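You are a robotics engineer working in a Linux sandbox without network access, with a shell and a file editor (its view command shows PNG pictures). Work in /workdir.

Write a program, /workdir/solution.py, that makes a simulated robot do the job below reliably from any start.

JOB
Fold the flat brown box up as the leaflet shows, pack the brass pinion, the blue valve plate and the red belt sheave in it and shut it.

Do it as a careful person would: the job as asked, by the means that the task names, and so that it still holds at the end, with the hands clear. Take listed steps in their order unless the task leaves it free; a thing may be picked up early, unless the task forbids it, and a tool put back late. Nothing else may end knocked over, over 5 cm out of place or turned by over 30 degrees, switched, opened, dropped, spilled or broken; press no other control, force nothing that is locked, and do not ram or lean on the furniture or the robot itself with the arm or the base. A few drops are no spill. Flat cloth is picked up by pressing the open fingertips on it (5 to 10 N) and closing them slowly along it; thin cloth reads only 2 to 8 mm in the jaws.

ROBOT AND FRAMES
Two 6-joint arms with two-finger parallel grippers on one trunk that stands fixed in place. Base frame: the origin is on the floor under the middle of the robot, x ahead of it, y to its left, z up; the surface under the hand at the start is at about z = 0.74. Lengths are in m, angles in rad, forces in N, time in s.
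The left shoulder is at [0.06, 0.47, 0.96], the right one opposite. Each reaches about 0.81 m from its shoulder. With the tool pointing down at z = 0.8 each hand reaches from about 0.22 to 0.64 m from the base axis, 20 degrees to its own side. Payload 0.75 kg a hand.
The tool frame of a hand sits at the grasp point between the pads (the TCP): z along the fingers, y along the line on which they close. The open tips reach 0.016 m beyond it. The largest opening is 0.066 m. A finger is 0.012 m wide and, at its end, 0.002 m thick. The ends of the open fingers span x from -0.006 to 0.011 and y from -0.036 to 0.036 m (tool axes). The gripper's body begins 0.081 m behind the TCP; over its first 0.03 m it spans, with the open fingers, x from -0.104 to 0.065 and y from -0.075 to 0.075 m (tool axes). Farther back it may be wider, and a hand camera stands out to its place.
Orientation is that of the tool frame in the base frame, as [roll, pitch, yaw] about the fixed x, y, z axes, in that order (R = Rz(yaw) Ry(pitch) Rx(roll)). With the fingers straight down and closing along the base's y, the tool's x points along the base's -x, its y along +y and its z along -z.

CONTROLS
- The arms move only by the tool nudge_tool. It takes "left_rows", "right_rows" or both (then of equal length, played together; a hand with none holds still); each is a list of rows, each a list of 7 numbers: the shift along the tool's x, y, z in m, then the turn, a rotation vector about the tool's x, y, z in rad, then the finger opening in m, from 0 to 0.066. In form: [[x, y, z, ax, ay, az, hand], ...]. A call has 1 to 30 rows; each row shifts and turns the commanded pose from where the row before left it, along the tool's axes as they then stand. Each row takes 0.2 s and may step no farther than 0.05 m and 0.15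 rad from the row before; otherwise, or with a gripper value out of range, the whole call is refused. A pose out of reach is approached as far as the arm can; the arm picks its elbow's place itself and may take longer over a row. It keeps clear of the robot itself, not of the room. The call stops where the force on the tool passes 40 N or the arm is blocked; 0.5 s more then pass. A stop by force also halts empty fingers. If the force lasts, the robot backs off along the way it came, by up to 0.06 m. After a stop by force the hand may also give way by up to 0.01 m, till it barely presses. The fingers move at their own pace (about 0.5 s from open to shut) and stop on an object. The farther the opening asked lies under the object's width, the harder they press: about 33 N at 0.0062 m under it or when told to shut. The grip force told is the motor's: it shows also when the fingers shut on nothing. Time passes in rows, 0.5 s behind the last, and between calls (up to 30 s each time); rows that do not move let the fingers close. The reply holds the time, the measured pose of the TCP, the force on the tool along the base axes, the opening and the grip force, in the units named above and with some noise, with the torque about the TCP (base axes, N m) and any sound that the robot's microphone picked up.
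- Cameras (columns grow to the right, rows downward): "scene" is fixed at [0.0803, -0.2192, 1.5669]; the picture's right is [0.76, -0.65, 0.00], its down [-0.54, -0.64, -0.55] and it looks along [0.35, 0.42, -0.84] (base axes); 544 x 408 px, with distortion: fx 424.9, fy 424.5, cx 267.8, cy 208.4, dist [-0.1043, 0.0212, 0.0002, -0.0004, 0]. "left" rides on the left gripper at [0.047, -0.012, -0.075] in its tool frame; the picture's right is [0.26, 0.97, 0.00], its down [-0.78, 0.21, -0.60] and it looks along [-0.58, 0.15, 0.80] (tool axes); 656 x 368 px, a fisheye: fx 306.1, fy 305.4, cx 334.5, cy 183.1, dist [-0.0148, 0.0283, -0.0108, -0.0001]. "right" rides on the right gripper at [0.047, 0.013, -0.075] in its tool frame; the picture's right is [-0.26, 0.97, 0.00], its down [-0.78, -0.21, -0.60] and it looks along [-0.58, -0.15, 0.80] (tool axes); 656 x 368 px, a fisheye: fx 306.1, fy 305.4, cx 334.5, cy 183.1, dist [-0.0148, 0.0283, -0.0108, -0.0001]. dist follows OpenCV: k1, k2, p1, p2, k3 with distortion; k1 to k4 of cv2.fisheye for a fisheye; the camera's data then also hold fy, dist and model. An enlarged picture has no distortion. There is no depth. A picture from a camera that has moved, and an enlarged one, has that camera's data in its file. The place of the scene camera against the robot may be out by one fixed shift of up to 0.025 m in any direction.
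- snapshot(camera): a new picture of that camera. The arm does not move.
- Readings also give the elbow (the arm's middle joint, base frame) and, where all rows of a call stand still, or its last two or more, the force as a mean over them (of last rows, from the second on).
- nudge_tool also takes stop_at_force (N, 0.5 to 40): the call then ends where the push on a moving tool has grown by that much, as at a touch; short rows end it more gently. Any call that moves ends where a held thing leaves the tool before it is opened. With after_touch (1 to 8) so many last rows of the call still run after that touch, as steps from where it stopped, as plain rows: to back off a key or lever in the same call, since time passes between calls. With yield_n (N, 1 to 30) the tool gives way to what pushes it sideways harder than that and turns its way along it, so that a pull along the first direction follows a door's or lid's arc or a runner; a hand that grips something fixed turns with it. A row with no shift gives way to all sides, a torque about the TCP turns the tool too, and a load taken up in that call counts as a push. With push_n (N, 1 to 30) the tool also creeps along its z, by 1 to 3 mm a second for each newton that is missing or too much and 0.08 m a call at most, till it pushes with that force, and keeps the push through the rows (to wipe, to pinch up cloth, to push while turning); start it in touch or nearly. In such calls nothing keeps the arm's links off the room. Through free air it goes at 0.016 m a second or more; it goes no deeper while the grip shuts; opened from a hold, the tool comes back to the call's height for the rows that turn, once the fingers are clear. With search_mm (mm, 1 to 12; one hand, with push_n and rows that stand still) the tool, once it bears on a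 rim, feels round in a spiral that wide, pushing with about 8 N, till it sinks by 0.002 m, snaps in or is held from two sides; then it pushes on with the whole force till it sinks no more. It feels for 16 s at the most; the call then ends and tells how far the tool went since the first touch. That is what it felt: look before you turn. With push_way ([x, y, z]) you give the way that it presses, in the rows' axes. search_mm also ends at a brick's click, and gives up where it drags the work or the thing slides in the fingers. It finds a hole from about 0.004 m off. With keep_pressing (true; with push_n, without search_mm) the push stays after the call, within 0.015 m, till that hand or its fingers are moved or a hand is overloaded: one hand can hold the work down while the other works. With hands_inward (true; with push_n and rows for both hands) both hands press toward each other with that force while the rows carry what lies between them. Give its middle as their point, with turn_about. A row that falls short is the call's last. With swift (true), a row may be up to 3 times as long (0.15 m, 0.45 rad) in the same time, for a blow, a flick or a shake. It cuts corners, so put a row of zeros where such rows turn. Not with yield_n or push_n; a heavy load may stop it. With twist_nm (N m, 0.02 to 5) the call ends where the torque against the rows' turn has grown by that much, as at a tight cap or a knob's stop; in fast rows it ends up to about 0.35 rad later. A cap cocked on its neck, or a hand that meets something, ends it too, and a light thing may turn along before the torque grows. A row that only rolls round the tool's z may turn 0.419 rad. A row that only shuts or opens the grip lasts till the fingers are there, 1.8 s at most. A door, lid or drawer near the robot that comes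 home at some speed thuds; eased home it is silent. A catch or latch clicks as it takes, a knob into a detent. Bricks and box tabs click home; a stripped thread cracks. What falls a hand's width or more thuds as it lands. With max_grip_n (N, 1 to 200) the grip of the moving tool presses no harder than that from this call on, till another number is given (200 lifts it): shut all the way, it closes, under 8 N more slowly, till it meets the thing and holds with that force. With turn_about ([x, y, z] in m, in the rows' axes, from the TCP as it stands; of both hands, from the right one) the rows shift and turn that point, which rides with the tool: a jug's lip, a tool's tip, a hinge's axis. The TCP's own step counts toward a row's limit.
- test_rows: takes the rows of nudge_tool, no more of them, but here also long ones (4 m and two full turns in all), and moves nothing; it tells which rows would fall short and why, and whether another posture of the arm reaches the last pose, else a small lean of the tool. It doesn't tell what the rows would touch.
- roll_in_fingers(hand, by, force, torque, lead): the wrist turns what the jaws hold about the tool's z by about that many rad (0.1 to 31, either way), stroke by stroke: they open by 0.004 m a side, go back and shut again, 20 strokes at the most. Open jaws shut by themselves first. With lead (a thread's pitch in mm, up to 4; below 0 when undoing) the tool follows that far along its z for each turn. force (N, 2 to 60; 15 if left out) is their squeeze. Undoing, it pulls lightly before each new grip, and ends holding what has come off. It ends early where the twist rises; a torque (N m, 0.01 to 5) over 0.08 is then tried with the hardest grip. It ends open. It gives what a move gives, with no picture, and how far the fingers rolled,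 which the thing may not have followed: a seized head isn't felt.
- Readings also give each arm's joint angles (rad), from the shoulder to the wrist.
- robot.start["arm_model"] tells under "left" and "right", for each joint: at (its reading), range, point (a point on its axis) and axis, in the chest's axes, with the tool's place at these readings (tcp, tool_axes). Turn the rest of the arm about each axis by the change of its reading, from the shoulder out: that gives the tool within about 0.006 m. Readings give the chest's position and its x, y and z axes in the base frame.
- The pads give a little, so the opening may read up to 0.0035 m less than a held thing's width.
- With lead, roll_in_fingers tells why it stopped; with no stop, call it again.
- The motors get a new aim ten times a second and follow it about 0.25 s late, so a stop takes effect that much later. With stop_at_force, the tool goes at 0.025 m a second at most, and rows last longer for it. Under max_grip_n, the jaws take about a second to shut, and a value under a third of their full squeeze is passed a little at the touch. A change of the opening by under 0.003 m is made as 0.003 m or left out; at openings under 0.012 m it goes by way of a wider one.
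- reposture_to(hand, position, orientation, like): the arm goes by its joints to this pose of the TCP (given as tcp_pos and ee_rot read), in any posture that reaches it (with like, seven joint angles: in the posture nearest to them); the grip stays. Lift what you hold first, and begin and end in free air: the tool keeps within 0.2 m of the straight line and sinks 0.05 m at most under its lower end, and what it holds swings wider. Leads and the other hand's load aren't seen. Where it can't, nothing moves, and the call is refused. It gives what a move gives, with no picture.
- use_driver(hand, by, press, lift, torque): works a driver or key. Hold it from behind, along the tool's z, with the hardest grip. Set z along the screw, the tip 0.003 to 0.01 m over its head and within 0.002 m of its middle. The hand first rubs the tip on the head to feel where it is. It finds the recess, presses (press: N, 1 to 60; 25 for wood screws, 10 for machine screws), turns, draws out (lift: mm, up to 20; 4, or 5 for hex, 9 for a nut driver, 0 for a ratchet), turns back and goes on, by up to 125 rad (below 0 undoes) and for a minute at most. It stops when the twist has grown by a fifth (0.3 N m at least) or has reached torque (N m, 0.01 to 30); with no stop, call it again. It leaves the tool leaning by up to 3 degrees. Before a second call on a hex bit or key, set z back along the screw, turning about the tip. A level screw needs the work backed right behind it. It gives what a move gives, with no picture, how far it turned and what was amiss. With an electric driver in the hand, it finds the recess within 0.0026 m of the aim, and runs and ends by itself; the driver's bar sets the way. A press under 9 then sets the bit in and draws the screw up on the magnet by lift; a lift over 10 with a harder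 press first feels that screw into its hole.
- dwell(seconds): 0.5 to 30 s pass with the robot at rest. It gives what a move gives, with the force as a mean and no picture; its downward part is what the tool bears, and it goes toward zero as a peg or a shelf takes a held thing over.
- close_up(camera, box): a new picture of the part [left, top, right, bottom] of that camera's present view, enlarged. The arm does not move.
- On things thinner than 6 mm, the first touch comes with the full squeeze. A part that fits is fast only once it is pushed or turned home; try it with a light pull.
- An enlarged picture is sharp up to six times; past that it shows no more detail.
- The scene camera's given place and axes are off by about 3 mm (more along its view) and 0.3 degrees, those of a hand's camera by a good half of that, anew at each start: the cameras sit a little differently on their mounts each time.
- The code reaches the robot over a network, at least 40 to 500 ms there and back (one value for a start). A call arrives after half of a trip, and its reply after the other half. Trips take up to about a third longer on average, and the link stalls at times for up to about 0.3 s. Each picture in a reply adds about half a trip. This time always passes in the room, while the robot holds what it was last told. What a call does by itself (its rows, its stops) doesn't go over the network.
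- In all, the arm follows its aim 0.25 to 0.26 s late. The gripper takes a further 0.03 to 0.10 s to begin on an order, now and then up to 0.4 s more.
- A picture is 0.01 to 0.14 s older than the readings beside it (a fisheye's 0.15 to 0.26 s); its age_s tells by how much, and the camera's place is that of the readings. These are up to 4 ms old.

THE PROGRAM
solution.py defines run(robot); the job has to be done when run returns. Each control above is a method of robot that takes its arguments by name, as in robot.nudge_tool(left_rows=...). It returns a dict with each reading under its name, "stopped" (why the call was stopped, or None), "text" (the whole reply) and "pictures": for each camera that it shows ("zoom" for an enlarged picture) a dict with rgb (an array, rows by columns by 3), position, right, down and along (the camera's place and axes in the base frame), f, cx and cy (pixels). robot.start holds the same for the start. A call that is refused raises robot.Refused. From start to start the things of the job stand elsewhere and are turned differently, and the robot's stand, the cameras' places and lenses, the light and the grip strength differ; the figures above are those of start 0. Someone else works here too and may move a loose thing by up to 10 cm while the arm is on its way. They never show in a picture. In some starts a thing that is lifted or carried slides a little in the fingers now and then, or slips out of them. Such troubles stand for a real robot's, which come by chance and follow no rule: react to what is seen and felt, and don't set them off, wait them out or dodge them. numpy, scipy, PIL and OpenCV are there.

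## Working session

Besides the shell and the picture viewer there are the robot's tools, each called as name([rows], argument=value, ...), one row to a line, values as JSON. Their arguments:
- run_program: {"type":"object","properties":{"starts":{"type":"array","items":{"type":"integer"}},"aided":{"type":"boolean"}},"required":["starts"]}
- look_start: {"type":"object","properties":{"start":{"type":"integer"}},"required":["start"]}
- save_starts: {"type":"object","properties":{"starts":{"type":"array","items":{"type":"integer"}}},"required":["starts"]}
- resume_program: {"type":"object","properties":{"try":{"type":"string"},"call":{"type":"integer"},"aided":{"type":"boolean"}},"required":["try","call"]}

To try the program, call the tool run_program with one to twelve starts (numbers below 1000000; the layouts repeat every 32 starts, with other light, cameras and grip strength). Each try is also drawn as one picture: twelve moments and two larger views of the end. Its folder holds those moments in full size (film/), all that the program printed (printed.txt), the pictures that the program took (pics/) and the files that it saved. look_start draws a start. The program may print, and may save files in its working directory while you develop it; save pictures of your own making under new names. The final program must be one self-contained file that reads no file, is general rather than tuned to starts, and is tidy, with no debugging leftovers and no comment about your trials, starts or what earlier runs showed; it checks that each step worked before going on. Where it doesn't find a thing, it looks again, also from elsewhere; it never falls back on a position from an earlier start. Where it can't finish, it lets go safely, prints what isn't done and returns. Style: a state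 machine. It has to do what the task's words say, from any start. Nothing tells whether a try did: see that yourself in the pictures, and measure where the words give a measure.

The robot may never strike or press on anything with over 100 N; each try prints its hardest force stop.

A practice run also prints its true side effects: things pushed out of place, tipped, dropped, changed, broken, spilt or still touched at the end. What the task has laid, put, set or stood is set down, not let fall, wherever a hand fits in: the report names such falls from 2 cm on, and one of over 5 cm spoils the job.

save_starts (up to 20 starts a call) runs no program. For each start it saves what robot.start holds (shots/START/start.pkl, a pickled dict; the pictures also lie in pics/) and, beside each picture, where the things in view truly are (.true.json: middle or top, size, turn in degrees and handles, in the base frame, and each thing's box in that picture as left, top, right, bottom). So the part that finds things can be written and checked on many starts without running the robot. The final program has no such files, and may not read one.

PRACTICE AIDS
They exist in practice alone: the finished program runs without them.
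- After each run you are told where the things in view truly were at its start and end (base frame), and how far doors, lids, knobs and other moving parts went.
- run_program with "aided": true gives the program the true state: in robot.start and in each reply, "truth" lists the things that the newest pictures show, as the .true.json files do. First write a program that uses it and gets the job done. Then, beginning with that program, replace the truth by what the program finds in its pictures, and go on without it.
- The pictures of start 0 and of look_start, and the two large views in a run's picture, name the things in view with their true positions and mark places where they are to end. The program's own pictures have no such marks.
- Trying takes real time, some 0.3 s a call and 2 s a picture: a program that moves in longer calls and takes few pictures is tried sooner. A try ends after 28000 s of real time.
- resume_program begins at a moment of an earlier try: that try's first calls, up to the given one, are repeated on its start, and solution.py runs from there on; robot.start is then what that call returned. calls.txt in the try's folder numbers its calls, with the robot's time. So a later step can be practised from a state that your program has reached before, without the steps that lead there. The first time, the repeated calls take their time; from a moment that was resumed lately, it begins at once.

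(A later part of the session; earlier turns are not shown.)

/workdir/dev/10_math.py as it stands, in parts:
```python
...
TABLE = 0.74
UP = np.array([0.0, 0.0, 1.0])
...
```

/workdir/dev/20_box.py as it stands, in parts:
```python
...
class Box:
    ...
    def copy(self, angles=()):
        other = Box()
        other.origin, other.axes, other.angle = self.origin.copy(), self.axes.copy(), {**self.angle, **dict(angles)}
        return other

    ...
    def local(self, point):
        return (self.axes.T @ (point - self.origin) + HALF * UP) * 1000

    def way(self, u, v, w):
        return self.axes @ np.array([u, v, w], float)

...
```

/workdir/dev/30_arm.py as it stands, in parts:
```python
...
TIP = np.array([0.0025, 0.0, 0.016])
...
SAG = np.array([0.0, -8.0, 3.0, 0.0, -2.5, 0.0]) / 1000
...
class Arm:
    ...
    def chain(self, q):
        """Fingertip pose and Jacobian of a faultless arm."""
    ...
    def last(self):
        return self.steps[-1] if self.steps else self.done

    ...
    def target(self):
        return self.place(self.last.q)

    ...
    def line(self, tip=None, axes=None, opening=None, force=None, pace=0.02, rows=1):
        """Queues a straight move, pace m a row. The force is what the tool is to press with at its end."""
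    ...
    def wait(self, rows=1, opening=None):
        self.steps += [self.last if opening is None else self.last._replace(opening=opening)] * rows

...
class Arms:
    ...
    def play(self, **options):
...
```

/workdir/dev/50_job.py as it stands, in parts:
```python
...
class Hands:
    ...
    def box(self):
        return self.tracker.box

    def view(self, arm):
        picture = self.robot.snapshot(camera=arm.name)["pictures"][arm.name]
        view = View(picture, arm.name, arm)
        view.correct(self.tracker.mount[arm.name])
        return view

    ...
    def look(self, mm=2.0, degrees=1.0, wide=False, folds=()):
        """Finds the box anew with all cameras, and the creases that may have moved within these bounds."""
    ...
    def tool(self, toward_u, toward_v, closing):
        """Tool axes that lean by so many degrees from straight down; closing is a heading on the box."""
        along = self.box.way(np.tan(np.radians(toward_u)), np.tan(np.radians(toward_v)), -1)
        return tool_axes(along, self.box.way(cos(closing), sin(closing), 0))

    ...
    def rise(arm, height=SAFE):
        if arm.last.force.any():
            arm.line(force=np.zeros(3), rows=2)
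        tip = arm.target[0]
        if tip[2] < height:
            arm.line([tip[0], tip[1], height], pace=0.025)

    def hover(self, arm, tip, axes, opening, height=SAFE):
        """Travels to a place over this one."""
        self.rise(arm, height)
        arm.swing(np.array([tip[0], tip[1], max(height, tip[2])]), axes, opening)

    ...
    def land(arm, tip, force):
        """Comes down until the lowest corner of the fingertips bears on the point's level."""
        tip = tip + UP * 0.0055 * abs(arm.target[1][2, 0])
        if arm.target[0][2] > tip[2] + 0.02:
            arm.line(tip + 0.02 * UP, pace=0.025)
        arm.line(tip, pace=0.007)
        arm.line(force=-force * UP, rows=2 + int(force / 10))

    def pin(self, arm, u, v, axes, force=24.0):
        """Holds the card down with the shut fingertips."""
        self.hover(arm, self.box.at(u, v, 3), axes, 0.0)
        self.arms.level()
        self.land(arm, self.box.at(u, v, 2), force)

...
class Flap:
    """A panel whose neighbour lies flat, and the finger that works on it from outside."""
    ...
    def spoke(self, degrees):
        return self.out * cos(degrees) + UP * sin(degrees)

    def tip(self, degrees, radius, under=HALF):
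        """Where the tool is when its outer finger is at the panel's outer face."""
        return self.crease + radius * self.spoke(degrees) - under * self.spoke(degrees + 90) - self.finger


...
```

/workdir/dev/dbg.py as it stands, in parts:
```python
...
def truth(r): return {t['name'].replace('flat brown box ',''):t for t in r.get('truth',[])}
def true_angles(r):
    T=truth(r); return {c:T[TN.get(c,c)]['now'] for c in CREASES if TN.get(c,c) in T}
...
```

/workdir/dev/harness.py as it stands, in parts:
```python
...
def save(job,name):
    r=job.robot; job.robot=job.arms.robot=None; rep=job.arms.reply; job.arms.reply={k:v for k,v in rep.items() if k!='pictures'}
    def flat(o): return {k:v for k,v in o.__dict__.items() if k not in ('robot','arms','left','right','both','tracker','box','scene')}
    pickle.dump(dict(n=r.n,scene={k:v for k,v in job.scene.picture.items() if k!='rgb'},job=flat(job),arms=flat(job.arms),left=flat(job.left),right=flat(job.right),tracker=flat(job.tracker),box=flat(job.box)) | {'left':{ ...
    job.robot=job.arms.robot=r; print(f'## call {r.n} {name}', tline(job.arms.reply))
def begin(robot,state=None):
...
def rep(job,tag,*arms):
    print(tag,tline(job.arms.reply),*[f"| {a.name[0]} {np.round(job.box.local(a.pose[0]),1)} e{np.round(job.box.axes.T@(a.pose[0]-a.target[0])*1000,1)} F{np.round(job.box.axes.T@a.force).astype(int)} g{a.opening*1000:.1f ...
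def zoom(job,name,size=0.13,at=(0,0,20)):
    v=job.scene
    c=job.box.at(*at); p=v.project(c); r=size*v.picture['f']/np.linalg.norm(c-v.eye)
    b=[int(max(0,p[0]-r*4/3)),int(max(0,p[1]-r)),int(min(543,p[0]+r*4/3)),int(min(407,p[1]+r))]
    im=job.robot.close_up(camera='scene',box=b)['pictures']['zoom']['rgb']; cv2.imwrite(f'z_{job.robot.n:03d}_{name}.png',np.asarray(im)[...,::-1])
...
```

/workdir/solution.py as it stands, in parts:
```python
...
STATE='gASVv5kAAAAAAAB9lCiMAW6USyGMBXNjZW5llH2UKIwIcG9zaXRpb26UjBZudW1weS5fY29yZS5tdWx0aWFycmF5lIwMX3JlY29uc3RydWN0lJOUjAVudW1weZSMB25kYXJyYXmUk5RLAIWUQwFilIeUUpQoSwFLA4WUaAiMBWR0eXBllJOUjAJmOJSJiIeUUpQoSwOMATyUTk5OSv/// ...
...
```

resume_program(try="029_start8", call=33, aided=true)

```text
start 8: the program ran to its end; ended at 98 s after 18 calls; force stops 0; side effects: sb box is still touched; picture: runs/031_start8/film.png
truly, at the start (base frame, m): flat brown box middle [0.468, 0.15, 0.741], turned 29.0 degrees; brass pinion middle [0.416, -0.27, 0.749], turned 176.0 degrees; flat brown box inside top [0.467, 0.151, 0.743], turned 29.0 degrees; blue valve plate middle [0.653, -0.144, 0.749], turned 161.0 degrees; red belt sheave middle [0.4, -0.167, 0.749], turned -12.0 degrees; flat brown box left front ear middle [0.418, 0.005, 0.741], turned to -0.0 degrees (shut 90.0, open 0.0); flat brown box left side middle [0.368, 0.094, 0.741], turned to 0.0 degrees (shut 90.0, open 0.0); flat brown box left back ear middle [0.32, 0.18, 0.741], turned to 0.0 degrees (shut 90.0, open 0.0); flat brown box back wall middle [0.419, 0.236, 0.741], turned to -0.0 degrees (shut 90.0, open 0.0); flat brown box inner wall middle [0.542, 0.018, 0.741], turned to 0.0 degrees (shut 90.0, open 0.0); flat brown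 box left lid wing middle [0.281, 0.27, 0.741], turned to 0.0 degrees (shut 90.0, open 0.0); flat brown box wall top middle [0.529, 0.041, 0.741], turned to -0.0 degrees (shut 90.0, open 0.0); flat brown box front wall middle [0.517, 0.063, 0.741], turned to -0.0 degrees (shut 90.0, open 0.0); flat brown box lid middle [0.373, 0.318, 0.741], turned to 0.0 degrees (shut 90.0, open 0.0); flat brown box right side middle [0.567, 0.206, 0.741], turned to 0.0 degrees (shut 90.0, open 0.0); flat brown box right back ear middle [0.519, 0.292, 0.741], turned to 0.0 degrees (shut 90.0, open 0.0)
truly, at the end (base frame, m): flat brown box middle [0.377, 0.086, 0.741], turned 3.0 degrees; brass pinion middle [0.416, -0.27, 0.749], turned 176.0 degrees; flat brown box inside top [0.377, 0.088, 0.743], turned 3.0 degrees; red belt sheave middle [0.4, -0.167, 0.749], turned -12.0 degrees; flat brown box front wall middle [0.382, -0.013, 0.742], turned to 0.1 degrees (shut 90.0, open 0.0); flat brown box left side middle [0.263, 0.079, 0.742], turned to 0.0 degrees (shut 90.0, open 0.0); flat brown box wall top middle [0.384, -0.039, 0.742], turned to -0.1 degrees (shut 90.0, open 0.0); flat brown box right back ear middle [0.485, 0.191, 0.742], turned to 0.1 degrees (shut 90.0, open 0.0); flat brown box left front ear middle [0.269, -0.022, 0.742], turned to 0.0 degrees (shut 90.0, open 0.0); flat brown box right side middle [0.491, 0.093, 0.741], turned to -0.0 degrees (shut 90.0, open 0.0); flat brown box inner wall middle [0.385, -0.064, 0.742], turned to 0.1 degrees (shut 90.0, open 0.0); flat brown box back wall middle [0.371, 0.185, 0.741], turned to 0.0 degrees (shut 90.0, open 0.0); flat brown box left back ear middle [0.257, 0.178, 0.742], turned to 0.0 degrees (shut 90.0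, open 0.0); flat brown box right front ear middle [0.496, -0.009, 0.742], turned to 0.0 degrees (shut 90.0, open 0.0); flat brown box right lid wing middle [0.469, 0.288, 0.742], turned to 0.0 degrees (shut 90.0, open 0.0); flat brown box lid middle [0.366, 0.279, 0.741], turned to -0.0 degrees (shut 90.0, open 0.0)
truly, parts that move: flat brown box left front ear turns from 90 (shut) to 0 (open) degrees: -0 at the start, -0 to -0 on the way, 0 at the end; flat brown box left side turns from 90 (shut) to 0 (open) degrees: 0 at the start, 0 to 0 on the way, 0 at the end; flat brown box left back ear turns from 90 (shut) to 0 (open) degrees: 0 at the start, 0 to 0 on the way, 0 at the end; flat brown box back wall turns from 90 (shut) to 0 (open) degrees: -0 at the start, -0 to -0 on the way, 0 at the end; flat brown box inner wall turns from 90 (shut) to 0 (open) degrees: 0 at the start, 0 to 0.1 on the way, 0.1 at the end; flat brown box left lid wing turns from 90 (shut) to 0 (open) degrees: 0 at the start, 0 to 0 on the way, 0 at the end; flat brown box wall top turns from 90 (shut) to 0 (open) degrees: -0 at the start, -0.1 to -0 on the way, -0.1 at the end; flat brown box front wall turns from 90 (shut) to 0 (open) degrees: -0 at the start, -0 to 0.1 on the way, 0.1 at the end
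look 37 [296, 134, 69] t=67 d[0 3] dy0.0 @[0.384, 0.085]1
landed t=72 [0.384, 0.085, 0.741] y1.0 t0  | l [121.3   3.7   8. ] e[0.  0.9 0.5] F[ 4 -3 13] g48.5 | r [-37.6 -22.7   4.3] e[ 2.6 -3.  -0.5] F[ 0  1 24] g0.0 
slid t=73 [0.384, 0.085, 0.741] y1.0 t0  | l [116.3   5.7   8.2] e[4.1 2.9 0.7] F[11 -7  1] g50.5 | r [-38.  -22.5   4.4] e[ 2.2 -2.7 -0.4] F[-1 -3 26] g0.0 
pushed t=75 [0.383, 0.085, 0.741] y1.0 t0  | l [111.9   5.7   8.8] e[-0.3  2.9  1.3] F[17  0 10] g52.0 | r [-38.2 -22.3   4.6] e[ 2.  -2.6 -0.2] F[-4  5 12] g0.0 
lifted t=78 [0.378, 0.085, 0.741] y2.0 t0  | l [ 54.3 -16.5  22.1] e[-44.1 -19.3 -19.3] F[10 -7 -5] g50.0 | r [-39.1 -24.2   4.3] e[ 1.1 -4.4 -0.5] F[-5  2 16] g0.0 
   scan fS best 18.0 [-337, -437, -241, 0, -294, -918, -1679]
look 45 [252, 134, 74] t=80 d[1 3] dy0.4 @[0.378, 0.085]2
   scan fS best 0.0 [0, -100, -134, -125, -132, -330, -624, -983, -1441, -2117, -2866, -3747, -4755, -5981, -6817, -7282, -7850, -8485, -9106, -9359, -9934]
   scan fFE best -3.0 [-842, -786, -720, -653, -572, -474, -359, -224, -109, -23, -2, -153, -276, -377, -474, -583]
   scan fBE best -6.0 [-414, -368, -330, -278, -230, -182, -124, -76, -24, 0, -90, -217, -370, -540, -744, -928]
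look 51 [294, 90, 78] t=96 d[1 3] dy0.5 @[0.377, 0.086]3
## call 51 far t=96 [0.377, 0.086, 0.741] y3.0 t0
```

```bash
cd /workdir; dev/mk runs/029_start8/state_33_placed.pkl <<'E'
def run(robot):
    job=begin(robot,STATE); j=job; arm,holder=j.left,j.right
    for a in job.arms.both: a.bias=SAG.copy()
    flap=lambda: Flap(j.box,'far side',5,45,j.tool(-11,-22,190),0.05)
    j.hover(arm,flap().tip(0,0.054),flap().axes,0.05); j.pin(holder,-40,-20,j.tool(6,32,0)); j.look(); save(job,'pinned')
    f=flap(); push=13
    def P(tag):
        j.arms.play(); p,ax=arm.pose; s=np.sign(ax[:,1]@f.out); c=[j.box.local(p+s*ax[:,1]*arm.opening/2+k*ax[:,0]*0.0055) for k in (1,-1)]
        rep(job,tag,arm); print('      corners',np.round(c[0],1),np.round(c[1],1))
    start=f.tip(0,f.width+0.009); j.land(arm,start,7); drop=arm.target[0]-start; P('land')
    arm.line(f.tip(0,f.width)+drop,pace=0.004); P('slid')
    held=holder.last.force; holder.line(force=held+0.45*push*f.out,rows=3); arm.line(force=-push*f.out-6*UP,rows=3); P('push')
    zoom(job,'push',0.04,(136,5,3)); cv2.imwrite('h.png',j.view(arm).picture['rgb'][...,::-1])
    arm.line(force=-push*f.out); P('nodown')
    for d in range(4,25,4):
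        arm.line(f.tip(d,f.width)+drop,force=min(4.5,d/4)*f.spoke(d+90)-push*f.spoke(d)); P(d)
E
```

```text
(no output)
```

resume_program(try="029_start8", call=33, aided=true)

```text
start 8: the program ran to its end; ended at 84 s after 16 calls; force stops 0; side effects: sb box is still touched; picture: runs/032_start8/film.png
truly, at the start (base frame, m): flat brown box middle [0.468, 0.15, 0.741], turned 29.0 degrees; brass pinion middle [0.416, -0.27, 0.749], turned 176.0 degrees; flat brown box inside top [0.467, 0.151, 0.743], turned 29.0 degrees; blue valve plate middle [0.653, -0.144, 0.749], turned 161.0 degrees; red belt sheave middle [0.4, -0.167, 0.749], turned -12.0 degrees; flat brown box left front ear middle [0.418, 0.005, 0.741], turned to -0.0 degrees (shut 90.0, open 0.0); flat brown box left side middle [0.368, 0.094, 0.741], turned to 0.0 degrees (shut 90.0, open 0.0); flat brown box left back ear middle [0.32, 0.18, 0.741], turned to 0.0 degrees (shut 90.0, open 0.0); flat brown box back wall middle [0.419, 0.236, 0.741], turned to -0.0 degrees (shut 90.0, open 0.0); flat brown box inner wall middle [0.542, 0.018, 0.741], turned to 0.0 degrees (shut 90.0, open 0.0); flat brown box left lid wing middle [0.281, 0.27, 0.741], turned to 0.0 degrees (shut 90.0, open 0.0); flat brown box wall top middle [0.529, 0.041, 0.741], turned to -0.0 degrees (shut 90.0, open 0.0); flat brown box front wall middle [0.517, 0.063, 0.741], turned to -0.0 degrees (shut 90.0, open 0.0); flat brown box lid middle [0.373, 0.318, 0.741], turned to 0.0 degrees (shut 90.0, open 0.0); flat brown box right side middle [0.567, 0.206, 0.741], turned to 0.0 degrees (shut 90.0, open 0.0); flat brown box right back ear middle [0.519, 0.292, 0.741], turned to 0.0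 degrees (shut 90.0, open 0.0)
truly, at the end (base frame, m): flat brown box middle [0.379, 0.085, 0.741], turned 2.0 degrees; brass pinion middle [0.416, -0.27, 0.749], turned 176.0 degrees; flat brown box inside top [0.379, 0.086, 0.743], turned 2.0 degrees; blue valve plate middle [0.653, -0.144, 0.749], turned 161.0 degrees; red belt sheave middle [0.4, -0.167, 0.749], turned -12.0 degrees; flat brown box right side middle [0.493, 0.088, 0.742], turned to 0.2 degrees (shut 90.0, open 0.0); flat brown box front wall middle [0.382, -0.015, 0.742], turned to 0.0 degrees (shut 90.0, open 0.0); flat brown box left side middle [0.265, 0.081, 0.742], turned to 0.0 degrees (shut 90.0, open 0.0); flat brown box right front ear middle [0.496, -0.014, 0.742], turned to 0.0 degrees (shut 90.0, open 0.0); flat brown box wall top middle [0.383, -0.04, 0.742], turned to -0.1 degrees (shut 90.0, open 0.0); flat brown box left front ear middle [0.268, -0.02, 0.742], turned to 0.0 degrees (shut 90.0, open 0.0); flat brown box right back ear middle [0.49, 0.187, 0.742], turned to 0.1 degrees (shut 90.0, open 0.0); flat brown box inner wall middle [0.384, -0.066, 0.742], turned to 0.1 degrees (shut 90.0, open 0.0); flat brown box back wall middle [0.376, 0.184, 0.742], turned to 0.0 degrees (shut 90.0, open 0.0); flat brown box left back ear middle [0.262, 0.18, 0.742], turned to 0.0 degrees (shut 90.0, open 0.0); flat brown box right lid wing middle [0.478, 0.284, 0.742], turned to 0.0 degrees (shut 90.0, open 0.0)
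truly, parts that move: flat brown box left front ear turns from 90 (shut) to 0 (open) degrees: -0 at the start, -0 to -0 on the way, 0 at the end; flat brown box left side turns from 90 (shut) to 0 (open) degrees: 0 at the start, 0 to 0 on the way, 0 at the end; flat brown box left back ear turns from 90 (shut) to 0 (open) degrees: 0 at the start, 0 to 0 on the way, 0 at the end; flat brown box back wall turns from 90 (shut) to 0 (open) degrees: -0 at the start, -0 to -0 on the way, 0 at the end; flat brown box inner wall turns from 90 (shut) to 0 (open) degrees: 0 at the start, 0 to 0.1 on the way, 0.1 at the end; flat brown box left lid wing turns from 90 (shut) to 0 (open) degrees: 0 at the start, 0 to 0 on the way, 0 at the end; flat brown box wall top turns from 90 (shut) to 0 (open) degrees: -0 at the start, -0.1 to -0 on the way, -0.1 at the end; flat brown box front wall turns from 90 (shut) to 0 (open) degrees: -0 at the start, -0 to -0 on the way, 0 at the end
look 37 [296, 133, 69] t=67 d[0 3] dy0.0 @[0.384, 0.085]1
## call 37 pinned t=67 [0.384, 0.085, 0.741] y1.0 t0 
land t=72 [0.384, 0.085, 0.741] y1.0 t0  | l [121.8   3.8   8.1] e[0.5 1.  0.6] F[ 4 -2 13] g48.5 
      corners [146.2   0.8   4.5] [144.4  10.9   0.7]
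slid t=73 [0.384, 0.085, 0.741] y1.0 t0  | l [116.1   6.2   8.3] e[3.8 3.4 0.8] F[12 -8  2] g50.5 
      corners [141.5   3.5   4.7] [139.7  13.6   0.9]
push t=75 [0.384, 0.085, 0.741] y1.0 t0  | l [111.6   5.8   8.7] e[-0.6  3.   1.2] F[17  1  9] g52.0 
      corners [137.7   2.9   4.6] [136.   13.1   0.9]
nodown t=77 [0.382, 0.084, 0.741] y1.0 t0 fS=1 | l [109.7   4.5   9.8] e[-2.6  1.7  2.3] F[ 6  7 -2] g52.5 
      corners [136.    1.5   5.6] [134.3  11.7   1.9]
4 t=78 [0.382, 0.084, 0.741] y1.0 t0 fS=1 | l [109.6   4.5   9.7] e[-2.6  1.7 -0.9] F[21 -3 -3] g52.5 
      corners [136.    1.5   5.5] [134.2  11.7   1.8]
8 t=79 [0.381, 0.084, 0.741] y1.0 t0 fS=1 | l [108.6   4.6   9.4] e[-3.4  1.8 -4.3] F[21 -4 -6] g53.0 
      corners [135.1   1.7   5. ] [133.4  12.    1.4]
12 t=80 [0.381, 0.084, 0.741] y1.0 t0 fS=4 | l [108.4   4.9  11.8] e[-3.2  2.1 -5.1] F[22 -4 -6] g53.0 
      corners [134.9   2.1   7.4] [133.1  12.3   3.7]
16 t=81 [0.381, 0.084, 0.741] y1.0 t0 fS=7 | l [107.8   5.3  14.7] e[-3.1  2.5 -5.3] F[22 -4 -6] g53.0 
      corners [134.4   2.5  10.2] [132.6  12.7   6.6]
20 t=82 [0.379, 0.085, 0.741] y2.0 t0  | l [ 63.  -25.2  14.9] e[-47.1 -28.   -8.1] F[ 7 -7 -3] g50.3 
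      corners [ 87.7 -30.2   9.6] [ 86.6 -19.9   6.1]
24 t=84 [0.379, 0.085, 0.741] y2.0 t0  | l [ 60.9 -23.2  13. ] e[-48.1 -26.  -12.9] F[11 -8 -5] g50.3 
      corners [ 85.5 -28.2   7.6] [ 84.4 -17.8   4.1]
```

```bash
cd /workdir; dev/mk runs/032_start8/state_37_pinned.pkl <<'E'
def run(robot):
    job=begin(robot,STATE); j=job; arm,holder=j.left,j.right
    holder.line(force=-28*UP+3*j.box.way(1,0,0),rows=2)
    def P(tag):
        j.arms.play(); p,ax=arm.pose; s=np.sign(ax[:,1]@f.out); c=[j.box.local(p+s*ax[:,1]*arm.opening/2+k*ax[:,0]*0.0055) for k in (1,-1)]
        rep(job,tag,arm); print('      corners',np.round(c[0],1),np.round(c[1],1))
    for push,cl,tv,v in ((5,190,-22,5),(8,190,-22,5),(5,180,-22,5),(8,180,-22,5),(5,180,-10,55),(8,180,-10,55)):
        f=Flap(j.box,'far side',v,45,j.tool(-11,tv,cl),0.05)
        start=f.tip(0,f.width+0.009); arm.line(start+0.02*UP,f.axes); j.land(arm,start,7); drop=arm.target[0]-start
        arm.line(f.tip(0,f.width)+drop,pace=0.004)
        arm.line(force=-(push+3)*f.out-5*UP,rows=3); P((push,cl,tv,'push'))
        for d in range(4,25,4):
            arm.line(f.tip(d,f.width)+drop,force=d/20*f.spoke(d+90)-push*f.spoke(d))
        P('up')
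        arm.line(force=np.zeros(3),rows=2); arm.line(start+0.03*UP)
E
```

```text
(no output)
```

resume_program(try="032_start8", call=37, aided=true)

```text
start 8: the program ran to its end; ended at 105 s after 12 calls; force stops 0; side effects: sb box is still touched; picture: runs/033_start8/film.png
truly, at the start (base frame, m): flat brown box middle [0.468, 0.15, 0.741], turned 29.0 degrees; brass pinion middle [0.416, -0.27, 0.749], turned 176.0 degrees; flat brown box inside top [0.467, 0.151, 0.743], turned 29.0 degrees; blue valve plate middle [0.653, -0.144, 0.749], turned 161.0 degrees; red belt sheave middle [0.4, -0.167, 0.749], turned -12.0 degrees; flat brown box left front ear middle [0.418, 0.005, 0.741], turned to -0.0 degrees (shut 90.0, open 0.0); flat brown box left side middle [0.368, 0.094, 0.741], turned to 0.0 degrees (shut 90.0, open 0.0); flat brown box left back ear middle [0.32, 0.18, 0.741], turned to 0.0 degrees (shut 90.0, open 0.0); flat brown box back wall middle [0.419, 0.236, 0.741], turned to -0.0 degrees (shut 90.0, open 0.0); flat brown box inner wall middle [0.542, 0.018, 0.741], turned to 0.0 degrees (shut 90.0, open 0.0); flat brown box left lid wing middle [0.281, 0.27, 0.741], turned to 0.0 degrees (shut 90.0, open 0.0); flat brown box wall top middle [0.529, 0.041, 0.741], turned to -0.0 degrees (shut 90.0, open 0.0); flat brown box front wall middle [0.517, 0.063, 0.741], turned to -0.0 degrees (shut 90.0, open 0.0); flat brown box lid middle [0.373, 0.318, 0.741], turned to 0.0 degrees (shut 90.0, open 0.0); flat brown box right side middle [0.567, 0.206, 0.741], turned to 0.0 degrees (shut 90.0, open 0.0); flat brown box right back ear middle [0.519, 0.292, 0.741], turned to 0.0 degrees (shut 90.0, open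 0.0)
truly, at the end (base frame, m): flat brown box middle [0.382, 0.086, 0.741], turned 2.0 degrees; brass pinion middle [0.416, -0.27, 0.749], turned 176.0 degrees; flat brown box inside top [0.382, 0.088, 0.743], turned 2.0 degrees; blue valve plate middle [0.653, -0.144, 0.749], turned 161.0 degrees; red belt sheave middle [0.4, -0.167, 0.749], turned -12.0 degrees; flat brown box right side middle [0.496, 0.09, 0.741], turned to -0.0 degrees (shut 90.0, open 0.0); flat brown box right back ear middle [0.493, 0.189, 0.742], turned to 0.1 degrees (shut 90.0, open 0.0); flat brown box front wall middle [0.385, -0.013, 0.742], turned to 0.0 degrees (shut 90.0, open 0.0); flat brown box left side middle [0.268, 0.083, 0.742], turned to 0.0 degrees (shut 90.0, open 0.0); flat brown box wall top middle [0.386, -0.039, 0.742], turned to -0.1 degrees (shut 90.0, open 0.0); flat brown box left front ear middle [0.272, -0.019, 0.742], turned to 0.0 degrees (shut 90.0, open 0.0); flat brown box back wall middle [0.379, 0.186, 0.742], turned to 0.0 degrees (shut 90.0, open 0.0); flat brown box inner wall middle [0.387, -0.064, 0.742], turned to 0.1 degrees (shut 90.0, open 0.0); flat brown box right lid wing middle [0.48, 0.286, 0.742], turned to 0.0 degrees (shut 90.0, open 0.0); flat brown box left back ear middle [0.265, 0.181, 0.742], turned to 0.0 degrees (shut 90.0, open 0.0); flat brown box right front ear middle [0.499, -0.012, 0.742], turned to 0.0 degrees (shut 90.0, open 0.0)
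truly, parts that move: flat brown box left front ear turns from 90 (shut) to 0 (open) degrees: -0 at the start, -0 to -0 on the way, 0 at the end; flat brown box left side turns from 90 (shut) to 0 (open) degrees: 0 at the start, 0 to 0 on the way, 0 at the end; flat brown box left back ear turns from 90 (shut) to 0 (open) degrees: 0 at the start, 0 to 0 on the way, 0 at the end; flat brown box back wall turns from 90 (shut) to 0 (open) degrees: -0 at the start, -0 to -0 on the way, 0 at the end; flat brown box inner wall turns from 90 (shut) to 0 (open) degrees: 0 at the start, 0 to 0.1 on the way, 0.1 at the end; flat brown box left lid wing turns from 90 (shut) to 0 (open) degrees: 0 at the start, 0 to 0 on the way, 0 at the end; flat brown box wall top turns from 90 (shut) to 0 (open) degrees: -0 at the start, -0.1 to -0 on the way, -0.1 at the end; flat brown box front wall turns from 90 (shut) to 0 (open) degrees: -0 at the start, -0 to -0 on the way, 0 at the end
(5, 190, -22, 'push') t=73 [0.384, 0.085, 0.741] y1.0 t0  | l [112.    5.6   8.3] e[-0.2  2.8  0.8] F[4 4 5] g51.7 
      corners [138.    2.8   4.4] [136.2  13.    0.6]
up t=75 [0.384, 0.085, 0.741] y1.0 t0  | l [89.  -7.2 17.6] e[-20.  -10.   -8.3] F[10 -8 -5] g50.0 
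      corners [113.9 -10.9  13.2] [112.4  -0.7   9.6]
(8, 190, -22, 'push') t=78 [0.384, 0.085, 0.741] y1.0 t0  | l [111.9   5.4   8.3] e[-0.3  2.6  0.8] F[14 -1  7] g52.0 
      corners [138.    2.5   4.4] [136.3  12.6   0.6]
up t=81 [0.382, 0.086, 0.741] y2.0 t0 fS=11 | l [109.4   8.1  17.7] e[ 0.4  5.3 -8.2] F[20 -6 -7] g52.5 
      corners [135.7   5.5  13.5] [133.9  15.8   9.9]
(5, 180, -22, 'push') t=85 [0.382, 0.086, 0.741] y2.0 t0  | l [111.5   9.3   7. ] e[-0.4  2.6  0.8] F[13 -1  6] g51.2 
      corners [136.6   2.4   4.8] [136.7  12.6   0.7]
up t=87 [0.382, 0.086, 0.741] y2.0 t0  | l [90.6  0.4 16.6] e[-18.1  -6.2  -8. ] F[12 -7 -5] g50.0 
      corners [114.9  -7.1  13.8] [115.1   3.2   9.8]
(8, 180, -22, 'push') t=91 [0.382, 0.086, 0.741] y2.0 t0  | l [109.2   8.8   7. ] e[-2.7  2.2  0.9] F[6 4 8] g52.2 
      corners [134.9   1.8   4.7] [134.9  12.    0.6]
up t=93 [0.382, 0.086, 0.741] y2.0 t0  | l [83.4 -4.3 12.2] e[-25.3 -11.  -12.4] F[10 -7 -5] g50.0 
      corners [107.5 -12.1   9. ] [107.8  -1.9   5.1]
(5, 180, -10, 'push') t=97 [0.382, 0.086, 0.741] y2.0 t0  | l [109.1  57.4   6.6] e[-2.8  1.6  1. ] F[10 -1  7] g51.5 
      corners [134.4  51.1   2.7] [134.4  61.9   0.7]
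up t=99 [0.382, 0.086, 0.741] y2.0 t0  | l [93.5 49.4 16.5] e[-15.2  -6.4  -7.5] F[11 -7 -4] g50.0 
      corners [117.8  42.7  12. ] [117.9  53.5  10.2]
(8, 180, -10, 'push') t=103 [0.382, 0.086, 0.741] y2.0 t0  | l [109.5  56.8   6.5] e[-2.4  1.   0.9] F[12  2 10] g51.5 
      corners [134.7  50.4   2.4] [134.8  61.2   0.5]
up t=105 [0.382, 0.086, 0.741] y2.0 t0  | l [85.  46.2 13.5] e[-23.7  -9.6 -10.5] F[ 7 -4 -4] g50.0 
      corners [109.1  39.1   8.5] [109.4  50.    6.7]
```

```bash
cd /workdir; cat >> dev/harness.py <<'E'
def felt(job,arm,off=np.zeros(3)):
    tip,ax,J=arm.chain(arm.q); F=arm.force; M=np.array(job.arms.reply[arm.name+'_torque'])
    tau=J.T@np.r_[F,M+np.cross(-ax@TIP,F)]
    Jc=J[:3]+np.cross(J[3:].T,off).T; sg=np.array([0.35,3.4,1.7,0.12,0.13,0.125])
    A=Jc.T/sg[:,None]; f=np.linalg.lstsq(A,tau/sg,rcond=None)[0]
    return f"felt{np.round(job.box.axes.T@f,1)} res{np.round((tau-Jc.T@f)/sg,1)} way{np.round(arm.way).astype(int)} dq{np.round((arm.q-arm.done.q)*1000).astype(int)}"
E
dev/mk runs/032_start8/state_37_pinned.pkl <<'E'
def run(robot):
    job=begin(robot,STATE); j=job; arm,holder=j.left,j.right
    holder.line(force=-30*UP+6*j.box.way(1,0,0),rows=2)
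    def P(tag):
        arm.wait(2); j.arms.play(); p,ax=arm.pose; s=np.sign(ax[:,1]@f.out); c=min([p+s*ax[:,1]*arm.opening/2+k*ax[:,0]*0.0055 for k in (1,-1)],key=lambda c:c[2])
        r=j.arms.reply
        print(tag,truth(r)['flat brown box']['centre'][:2],true_angles(r).get('far side'),np.round(j.box.local(c),1),felt(j,arm,c-p))
    for push,cl,tv,v in ((11,190,-22,5),(11,180,-22,5)):
        f=Flap(j.box,'far side',v,45,j.tool(-11,tv,cl),0.05)
        start=f.tip(0,f.width+0.009); arm.line(start+0.02*UP,f.axes); P('free'); j.land(arm,start,7); drop=arm.target[0]-start; P('land')
        arm.line(f.tip(0,f.width)+drop,pace=0.004)
        arm.line(force=-push*f.out-5*UP,rows=3); P('push'); print('holder',felt(j,holder))
        for d in range(4,37,4):
            arm.line(f.tip(d,f.width)+drop,force=d/20*f.spoke(d+90)-push*f.spoke(d)); P(d)
        arm.line(force=np.zeros(3),rows=2); arm.line(start+0.04*UP)
E
```

```text
(no output)
```

resume_program(try="032_start8", call=37, aided=true)

```text
start 8: the program ran to its end; ended at 110 s after 24 calls; force stops 0; side effects: sb box is still touched; picture: runs/034_start8/film.png
truly, at the start (base frame, m): flat brown box middle [0.468, 0.15, 0.741], turned 29.0 degrees; brass pinion middle [0.416, -0.27, 0.749], turned 176.0 degrees; flat brown box inside top [0.467, 0.151, 0.743], turned 29.0 degrees; blue valve plate middle [0.653, -0.144, 0.749], turned 161.0 degrees; red belt sheave middle [0.4, -0.167, 0.749], turned -12.0 degrees; flat brown box left front ear middle [0.418, 0.005, 0.741], turned to -0.0 degrees (shut 90.0, open 0.0); flat brown box left side middle [0.368, 0.094, 0.741], turned to 0.0 degrees (shut 90.0, open 0.0); flat brown box left back ear middle [0.32, 0.18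, 0.741], turned to 0.0 degrees (shut 90.0, open 0.0); flat brown box back wall middle [0.419, 0.236, 0.741], turned to -0.0 degrees (shut 90.0, open 0.0); flat brown box inner wall middle [0.542, 0.018, 0.741], turned to 0.0 degrees (shut 90.0, open 0.0); flat brown box left lid wing middle [0.281, 0.27, 0.741], turned to 0.0 degrees (shut 90.0, open 0.0); flat brown box wall top middle [0.529, 0.041, 0.741], turned to -0.0 degrees (shut 90.0, open 0.0); flat brown box front wall middle [0.517, 0.063, 0.741], turned to -0.0 degrees (shut 90.0, open 0.0); flat brown box lid middle [0.373, 0.318, 0.741], turned to 0.0 degrees (shut 90.0, open 0.0); flat brown box right side middle [0.567, 0.206, 0.741], turned to 0.0 degrees (shut 90.0, open 0.0); flat brown box right back ear middle [0.519, 0.292, 0.741], turned to 0.0 degrees (shut 90.0, open 0.0)
truly, at the end (base frame, m): flat brown box middle [0.383, 0.086, 0.741], turned 2.0 degrees; brass pinion middle [0.416, -0.27, 0.749], turned 176.0 degrees; flat brown box inside top [0.383, 0.088, 0.743], turned 2.0 degrees; blue valve plate middle [0.653, -0.144, 0.749], turned 161.0 degrees; red belt sheave middle [0.4, -0.167, 0.749], turned -12.0 degrees; flat brown box right side middle [0.497, 0.089, 0.742], turned to 0.0 degrees (shut 90.0, open 0.0); flat brown box front wall middle [0.386, -0.013, 0.742], turned to 0.0 degrees (shut 90.0, open 0.0); flat brown box left side middle [0.269, 0.083, 0.742], turned to 0.0 degrees (shut 90.0, open 0.0); flat brown box wall top middle [0.386, -0.039, 0.742], turned to -0.1 degrees (shut 90.0, open 0.0); flat brown box left front ear middle [0.272, -0.019, 0.742], turned to 0.0 degrees (shut 90.0, open 0.0); flat brown box right back ear middle [0.494, 0.188, 0.742],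 turned to 0.1 degrees (shut 90.0, open 0.0); flat brown box right front ear middle [0.5, -0.013, 0.742], turned to 0.0 degrees (shut 90.0, open 0.0); flat brown box inner wall middle [0.387, -0.065, 0.742], turned to 0.1 degrees (shut 90.0, open 0.0); flat brown box back wall middle [0.38, 0.185, 0.741], turned to 0.0 degrees (shut 90.0, open 0.0); flat brown box left back ear middle [0.266, 0.181, 0.742], turned to 0.0 degrees (shut 90.0, open 0.0); flat brown box right lid wing middle [0.481, 0.285, 0.742], turned to 0.0 degrees (shut 90.0, open 0.0)
truly, parts that move: flat brown box left front ear turns from 90 (shut) to 0 (open) degrees: -0 at the start, -0 to -0 on the way, 0 at the end; flat brown box left side turns from 90 (shut) to 0 (open) degrees: 0 at the start, 0 to 0 on the way, 0 at the end; flat brown box left back ear turns from 90 (shut) to 0 (open) degrees: 0 at the start, 0 to 0 on the way, 0 at the end; flat brown box back wall turns from 90 (shut) to 0 (open) degrees: -0 at the start, -0 to -0 on the way, 0 at the end; flat brown box inner wall turns from 90 (shut) to 0 (open) degrees: 0 at the start, 0 to 0.1 on the way, 0.1 at the end; flat brown box left lid wing turns from 90 (shut) to 0 (open) degrees: 0 at the start, 0 to 0 on the way, 0 at the end; flat brown box wall top turns from 90 (shut) to 0 (open) degrees: -0 at the start, -0.1 to -0 on the way, -0.1 at the end; flat brown box front wall turns from 90 (shut) to 0 (open) degrees: -0 at the start, -0 to -0 on the way, 0 at the end
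1 -1  1  1  1 -1] dq[ 4 12  1  7 -2  2]
24 [0.383, 0.086] 14.3 [133.6  15.9  11.8] felt[21.6 -5.2 -3.6] res[ 0.1  0.3  0.2 -0.3 -0.1 -1.1] way[-1 -1  1  1  1 -1] dq[ 5  5 10  7 -3  4]
28 [0.382, 0.086] 0.3 [ 93.6 -12.3  10.6] felt[ 6.9 -5.5 -2.8] res[-0.  -0.1 -0.1  0.  -0.  -0.4] way[-1 -1  1  1  1 -1] dq[-68   4  28   0  14  -2]
32 [0.382, 0.086] 0.3 [ 91.6 -10.2   8.2] felt[ 9.1 -7.1 -5.3] res[-0.  -0.1 -0.1 -0.  -0.1 -0.7] way[-1 -1  1  1  0 -1] dq[-67  13  27   2  14  -1]
36 [0.382, 0.086] 0.3 [90.6 -7.8  8.2] felt[10.6 -7.2 -4.2] res[ 0.   0.1  0.  -0.2 -0.1 -1.4] way[-1 -1  1  1 -1 -1] dq[-63  19  25   2  17   0]
free [0.383, 0.086] 0.3 [143.4  10.1  17.8] felt[ 0.2 -0.7  3.2] res[ 0.   0.   0.  -0.1 -0.1 -0.9] way[ 1  1  1 -1 -1  1] dq[-2 -5  9  0 -1 -3]
land [0.383, 0.086] 0.3 [144.8  10.2   0.4] felt[ 2.9 -1.8 11.9] res[ 0.   0.   0.  -0.2 -0.1 -1.1] way[ 1  1  1  1 -1  1] dq[ 0 -5  8 -1 -7  2]
push [0.383, 0.086] 0.8 [135.4  10.6   0.5] felt[13.5 -0.2  9.4] res[ 0.1  0.2  0.1 -0.2 -0.  -0.9] way[-1  1  1 -1  1  1] dq[ 1 -3  5 -4  7  5]
holder felt[-6.1  2.2 28. ] res[ 0.4 -0.7 -0.5 -0.9 -0.1 -1.3] way[-1  1  1 -1 -1  0] dq[ -2  -2   2 -26   1  14]
4 [0.383, 0.086] 1.1 [135.1   8.    3.9] felt[12.8 -0.8 -3.4] res[-0.1 -0.2 -0.2  0.1  0.   0.2] way[-1 -1 -1 -1  1 -1] dq[-4  1 -6 -1 11 -2]
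8 [0.383, 0.086] -0.0 [113.2  -4.1   3.6] felt[ 9.8 -3.9 -1.3] res[-0.1 -0.2 -0.2  0.1 -0.   0. ] way[-1 -1  1  1  1 -1] dq[-40  -1  11  -2  24  -4]
12 [0.383, 0.086] -0.0 [109.6  -5.1   3.3] felt[10.2 -5.8 -1.7] res[-0.1 -0.1 -0.1  0.1  0.   0. ] way[-1 -1  1  1  1 -1] dq[-44   3  15  -5  22  -2]
16 [0.383, 0.086] 0.0 [106.5  -5.8   3.7] felt[10.9 -6.6 -3.9] res[-0.1 -0.2 -0.2  0.1 -0.  -0.1] way[-1 -1  1  1  1 -1] dq[-47   6  19  -5  19   1]
20 [0.383, 0.086] 0.0 [104.5  -6.2   3.8] felt[ 9.8 -6.3 -4. ] res[-0.1 -0.2 -0.1  0.1 -0.  -0.3] way[-1 -1  1  1  1 -1] dq[-49  11  19  -6  17   3]
24 [0.383, 0.086] 0.0 [99.2 -6.6  4. ] felt[10.7 -7.  -4.8] res[ 0.   0.1  0.1 -0.1 -0.  -0.8] way[-1 -1  1  1  1 -1] dq[-55  13  24  -5  19  -4]
28 [0.383, 0.086] 0.0 [97.6 -5.4  4.5] felt[10.2 -7.  -3.4] res[ 0.1  0.2  0.1 -0.2 -0.1 -1.2] way[-1 -1  1  1  1 -1] dq[-53  16  25  -5  19  -2]
32 [0.383, 0.086] 0.0 [97.1 -5.1  7.4] felt[10.4 -7.4 -4.8] res[ 0.1  0.2  0.1 -0.3 -0.1 -1.5] way[-1 -1  1  1  0 -1] dq[-52  18  23  -5  19  -1]
36 [0.383, 0.086] 0.0 [95.1 -3.3  9.3] felt[ 9.3 -6.3 -2.6] res[ 0.1  0.2  0.2 -0.3 -0.1 -1.3] way[-1 -1  1  1 -1 -1] dq[-50  16  28  -5  19   0]
```

```bash
cd /workdir; head -12 runs/034_start8/printed.txt; grep -m3 -n "" runs/034_start8/calls.txt | cut -c1-200
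```

```text
free [0.384, 0.085] 0.0 [143.7   9.7  17.9] felt[ 0.5 -0.3  3. ] res[ 0.   0.  -0.  -0.1 -0.  -0.5] way[ 1  1  1 -1 -1  1] dq[ 1  2 -1 -5  4  6]
land [0.384, 0.085] 0.0 [144.5  10.5   0.4] felt[-0.1 -0.  11.7] res[-0.  -0.1 -0.1  0.  -0.  -0.3] way[ 1  1  1  1 -1  1] dq[  0  -6  10  -1 -10  -1]
push [0.384, 0.085] -0.0 [136.2  13.5   0.7] felt[6.6 5.2 9.1] res[-0.  -0.2 -0.   0.1  0.1  0.8] way[-1  1  1 -1  1  1] dq[ 4 -9 16 -1 -2  8]
holder felt[-5.9  1.6 29. ] res[ 0.1 -0.2 -0.1 -0.2 -0.   0. ] way[-1  1  1 -1 -1  0] dq[ -4  -2   2 -17   3   7]
4 [0.384, 0.085] 3.8 [136.1  13.6   3.7] felt[ 8.5  5.3 -0.8] res[ 0.1  0.2  0.1 -0.1  0.   0.3] way[-1 -1 -1 -1  1 -1] dq[ 4 -3  1  5 12 -8]
8 [0.384, 0.085] 3.0 [135.8  13.8   3.3] felt[21.2 -5.  -2.3] res[ 0.1  0.1  0.  -0.2 -0.1 -1.3] way[-1 -1  1  1  1 -1] dq[ 3  1  6  4  3 -3]
12 [0.383, 0.085] 4.5 [135.8  13.8   4.3] felt[17.2 -2.7 -4.6] res[-0.  -0.1  0.1  0.   0.   0.1] way[-1 -1  1  1  1 -1] dq[ 3  4  6  5 -2  2]
16 [0.383, 0.086] 5.3 [135.8  14.2   5. ] felt[20.7 -5.7 -5.3] res[ 0.1  0.1  0.2 -0.2 -0.1 -0.7] way[-1 -1  1  1  1 -1] dq[ 4 11  2  7 -2  4]
20 [0.383, 0.086] 8.8 [135.2  14.7   7.6] felt[21.8 -6.5 -4.5] res[ 0.1  0.1  0.2 -0.2 -0.1 -1. ] way[-1 -1  1  1  1 -1] dq[ 4 12  1  7 -2  2]
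24 [0.383, 0.086] 14.3 [133.6  15.9  11.8] felt[21.6 -5.2 -3.6] res[ 0.1  0.3  0.2 -0.3 -0.1 -1.1] way[-1 -1  1  1  1 -1] dq[ 5  5 10  7 -3  4]
28 [0.382, 0.086] 0.3 [ 93.6 -12.3  10.6] felt[ 6.9 -5.5 -2.8] res[-0.  -0.1 -0.1  0.  -0.  -0.4] way[-1 -1  1  1  1 -1] dq[-68   4  28   0  14  -2]
32 [0.382, 0.086] 0.3 [ 91.6 -10.2   8.2] felt[ 9.1 -7.1 -5.3] res[-0.  -0.1 -0.1 -0.  -0.1 -0.7] way[-1 -1  1  1  0 -1] dq[-67  13  27   2  14  -1]
1:1 2.9 s nudge_tool
2:2 3.2 s close_up
3:3 3.8 s snapshot
```

```bash
cd /workdir; dev/mk runs/032_start8/state_37_pinned.pkl <<'E'
def run(robot):
    job=begin(robot,STATE); j=job; arm,holder=j.left,j.right; b=j.box
    holder.line(force=-30*UP+3*j.box.way(1,0,0),rows=2)
    def strokes(tag,mid):
        out=[]
        for s in (1,-1,1):
            arm.line(mid+b.way(0,0.035*s,0),pace=0.01); arm.wait(2); j.arms.play(); out.append((b.axes.T@arm.force,b.axes.T@arm.miss*1000))
        print(tag,*[f"F{np.round(o[0],1)} e{np.round(o[1],1)}" for o in out[1:]],truth(j.arms.reply)['flat brown box']['centre'][:2],true_angles(j.arms.reply).get('far side'))
        arm.line(mid,pace=0.01)
    f=Flap(b,'far side',35,45,j.tool(-11,-20,190),0.05)
    m=f.tip(0,0.060); arm.line(m+0.02*UP,f.axes); strokes('air',m+0.02*UP)
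    j.land(arm,m,8); drop=arm.target[0]-m; strokes('table',m+drop); j.rise(arm,TABLE+0.03)
    m=f.tip(0,0.025)+0.002*UP; arm.line(m+0.02*UP); j.land(arm,m,8); strokes('card',m+drop); j.rise(arm,TABLE+0.03)
    for lean,cl in ((11,190),(5,180),(25,190)):
        f=Flap(b,'far side',35,45,j.tool(-lean,-20 if lean<20 else -30,cl),0.066)
        start=f.tip(0,f.width+0.009); arm.line(start+0.02*UP,f.axes,opening=0.066); j.land(arm,start,7); drop=arm.target[0]-start
        arm.line(f.tip(0,f.width)+drop,pace=0.004); arm.line(force=-10*f.out-3*UP,rows=3)
        strokes(('edge',lean,cl),arm.target[0]); j.rise(arm,TABLE+0.04)
E
```

```text
(no output)
```

resume_program(try="032_start8", call=37, aided=true)

```text
start 8: the program crashed; ended at 103 s after 10 calls; force stops 1, the hardest at 40 N; side effects: sb box is still touched; picture: runs/035_start8/film.png
truly, at the start (base frame, m): flat brown box middle [0.468, 0.15, 0.741], turned 29.0 degrees; brass pinion middle [0.416, -0.27, 0.749], turned 176.0 degrees; flat brown box inside top [0.467, 0.151, 0.743], turned 29.0 degrees; blue valve plate middle [0.653, -0.144, 0.749], turned 161.0 degrees; red belt sheave middle [0.4, -0.167, 0.749], turned -12.0 degrees; flat brown box left front ear middle [0.418, 0.005, 0.741], turned to -0.0 degrees (shut 90.0, open 0.0); flat brown box left side middle [0.368, 0.094, 0.741], turned to 0.0 degrees (shut 90.0, open 0.0); flat brown box left back ear middle [0.32, 0.18, 0.741], turned to 0.0 degrees (shut 90.0, open 0.0); flat brown box back wall middle [0.419, 0.236, 0.741], turned to -0.0 degrees (shut 90.0, open 0.0); flat brown box inner wall middle [0.542, 0.018, 0.741], turned to 0.0 degrees (shut 90.0, open 0.0); flat brown box left lid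 wing middle [0.281, 0.27, 0.741], turned to 0.0 degrees (shut 90.0, open 0.0); flat brown box wall top middle [0.529, 0.041, 0.741], turned to -0.0 degrees (shut 90.0, open 0.0); flat brown box front wall middle [0.517, 0.063, 0.741], turned to -0.0 degrees (shut 90.0, open 0.0); flat brown box lid middle [0.373, 0.318, 0.741], turned to 0.0 degrees (shut 90.0, open 0.0); flat brown box right side middle [0.567, 0.206, 0.741], turned to 0.0 degrees (shut 90.0, open 0.0); flat brown box right back ear middle [0.519, 0.292, 0.741], turned to 0.0 degrees (shut 90.0, open 0.0)
truly, at the end (base frame, m): flat brown box middle [0.38, 0.088, 0.741], turned 4.0 degrees; brass pinion middle [0.416, -0.27, 0.749], turned 176.0 degrees; flat brown box inside top [0.38, 0.09, 0.743], turned 4.0 degrees; blue valve plate middle [0.653, -0.144, 0.749], turned 161.0 degrees; red belt sheave middle [0.4, -0.167, 0.749], turned -12.0 degrees; flat brown box right side middle [0.494, 0.095, 0.742], turned to 0.1 degrees (shut 90.0, open 0.0); flat brown box right back ear middle [0.487, 0.194, 0.742], turned to 0.3 degrees (shut 90.0, open 0.0); flat brown box front wall middle [0.386, -0.011, 0.742], turned to 0.1 degrees (shut 90.0, open 0.0); flat brown box left side middle [0.266, 0.081, 0.742], turned to 0.0 degrees (shut 90.0, open 0.0); flat brown box wall top middle [0.388, -0.037, 0.742], turned to -0.1 degrees (shut 90.0, open 0.0); flat brown box left front ear middle [0.273, -0.021, 0.742], turned to 0.0 degrees (shut 90.0, open 0.0); flat brown box inner wall middle [0.389, -0.062, 0.742], turned to 0.1 degrees (shut 90.0, open 0.0); flat brown box back wall middle [0.373, 0.187, 0.741], turned to 0.0 degrees (shut 90.0, open 0.0); flat brown box right front ear middle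 [0.5, -0.006, 0.742], turned to 0.1 degrees (shut 90.0, open 0.0); flat brown box left back ear middle [0.26, 0.179, 0.742], turned to 0.0 degrees (shut 90.0, open 0.0); flat brown box right lid wing middle [0.471, 0.29, 0.742], turned to 0.0 degrees (shut 90.0, open 0.0)
truly, parts that move: flat brown box left front ear turns from 90 (shut) to 0 (open) degrees: -0 at the start, -0 to -0 on the way, 0 at the end; flat brown box left side turns from 90 (shut) to 0 (open) degrees: 0 at the start, 0 to 0 on the way, 0 at the end; flat brown box left back ear turns from 90 (shut) to 0 (open) degrees: 0 at the start, 0 to 0 on the way, 0 at the end; flat brown box back wall turns from 90 (shut) to 0 (open) degrees: -0 at the start, -0 to -0 on the way, 0 at the end; flat brown box inner wall turns from 90 (shut) to 0 (open) degrees: 0 at the start, 0 to 0.1 on the way, 0.1 at the end; flat brown box left lid wing turns from 90 (shut) to 0 (open) degrees: 0 at the start, 0 to 0 on the way, 0 at the end; flat brown box wall top turns from 90 (shut) to 0 (open) degrees: -0 at the start, -0.1 to -0 on the way, -0.1 at the end; flat brown box front wall turns from 90 (shut) to 0 (open) degrees: -0 at the start, -0 to 0.1 on the way, 0.1 at the end
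air F[-12.5   8.3   2.9] e[-0.8  0.7  1.2] F[11.9 -6.7 -4.3] e[-3.  -1.5 -1.6] [0.384, 0.085] 0.0
table F[-9.6 14.5 12.9] e[22.1 29.5  0.3] F[ 8.5 -9.1  1.5] e[ -6.8 -10.    0.7] [0.384, 0.085] 0.0
card F[-7.4 11.1 10.7] e[16.1 17.6  0.8] F[ 6.5 -6.3  1.8] e[-5.1 -7.5  1.5] [0.385, 0.084] -0.0
Traceback (most recent call last):
  File "solution.py", line 1013, in run
    strokes(('edge',lean,cl),arm.target[0]); j.rise(arm,TABLE+0.04)
    ~~~~~~~^^^^^^^^^^^^^^^^^^^^^^^^^^^^^^^^
  File "solution.py", line 1002, in strokes
    arm.line(mid+b.way(0,0.035*s,0),pace=0.01); arm.wait(2); j.arms.play(); out.append((b.axes.T@arm.force,b.axes.T@arm.miss*1000))
                                                             ~~~~~~~~~~~^^
  File "solution.py", line 373, in play
    raise Trouble(f"a move was cut short: {self.reply['stopped'] or text[-200:]}")
<run_path>.Trouble: a move was cut short: stopped in row 24 (right hand): the force on the tool passed its limit at 40 N (the readings are from after the stop); the commanded pose is now the measured one
```

```bash
cd /workdir; dev/mk runs/032_start8/state_37_pinned.pkl <<'E'
def run(robot):
    job=begin(robot,STATE); j=job; arm,holder=j.left,j.right
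    holder.line(force=-25*UP+5*j.box.way(1,0,0),rows=2)
    def P(tag):
        j.arms.play(); p,ax=arm.pose; s=np.sign(ax[:,1]@f.out); c=min([p+s*ax[:,1]*arm.opening/2+k*ax[:,0]*0.0055 for k in (1,-1)],key=lambda c:c[2])
        r=j.arms.reply
        return f"{tag} {truth(r)['flat brown box']['centre'][:2]} {true_angles(r).get('far side')} {np.round(j.box.local(c),1)} g{arm.opening*1000:.1f}"
    for push,lean,cl,tv,top in ((10,11,190,-22,20),(10,11,190,-22,20),(10,6,190,-22,20),(10,20,195,-28,20),(7,11,200,-22,20),(10,11,200,-22,20),(10,11,190,-22,44)):
        f=Flap(j.box,'far side',5,45,j.tool(-lean,tv,cl),0.066)
        start=f.tip(0,f.width+0.008); arm.line(start+0.02*UP,f.axes,opening=0.066); j.land(arm,start,6); drop=arm.target[0]-start
        arm.line(f.tip(0,f.width)+drop,pace=0.004)
        arm.line(force=-(push+2)*f.out-5*UP,rows=3); a=P('push')
        for d in range(4,top+1,4):
            arm.line(f.tip(d,f.width)+drop,force=d/12*UP-push*f.spoke(0.7*d))
        print(push,lean,cl,a,P('up'))
        arm.line(force=np.zeros(3),rows=2); arm.line(start+0.04*UP)
    print(P('end'))
E
```

```text
(no output)
```

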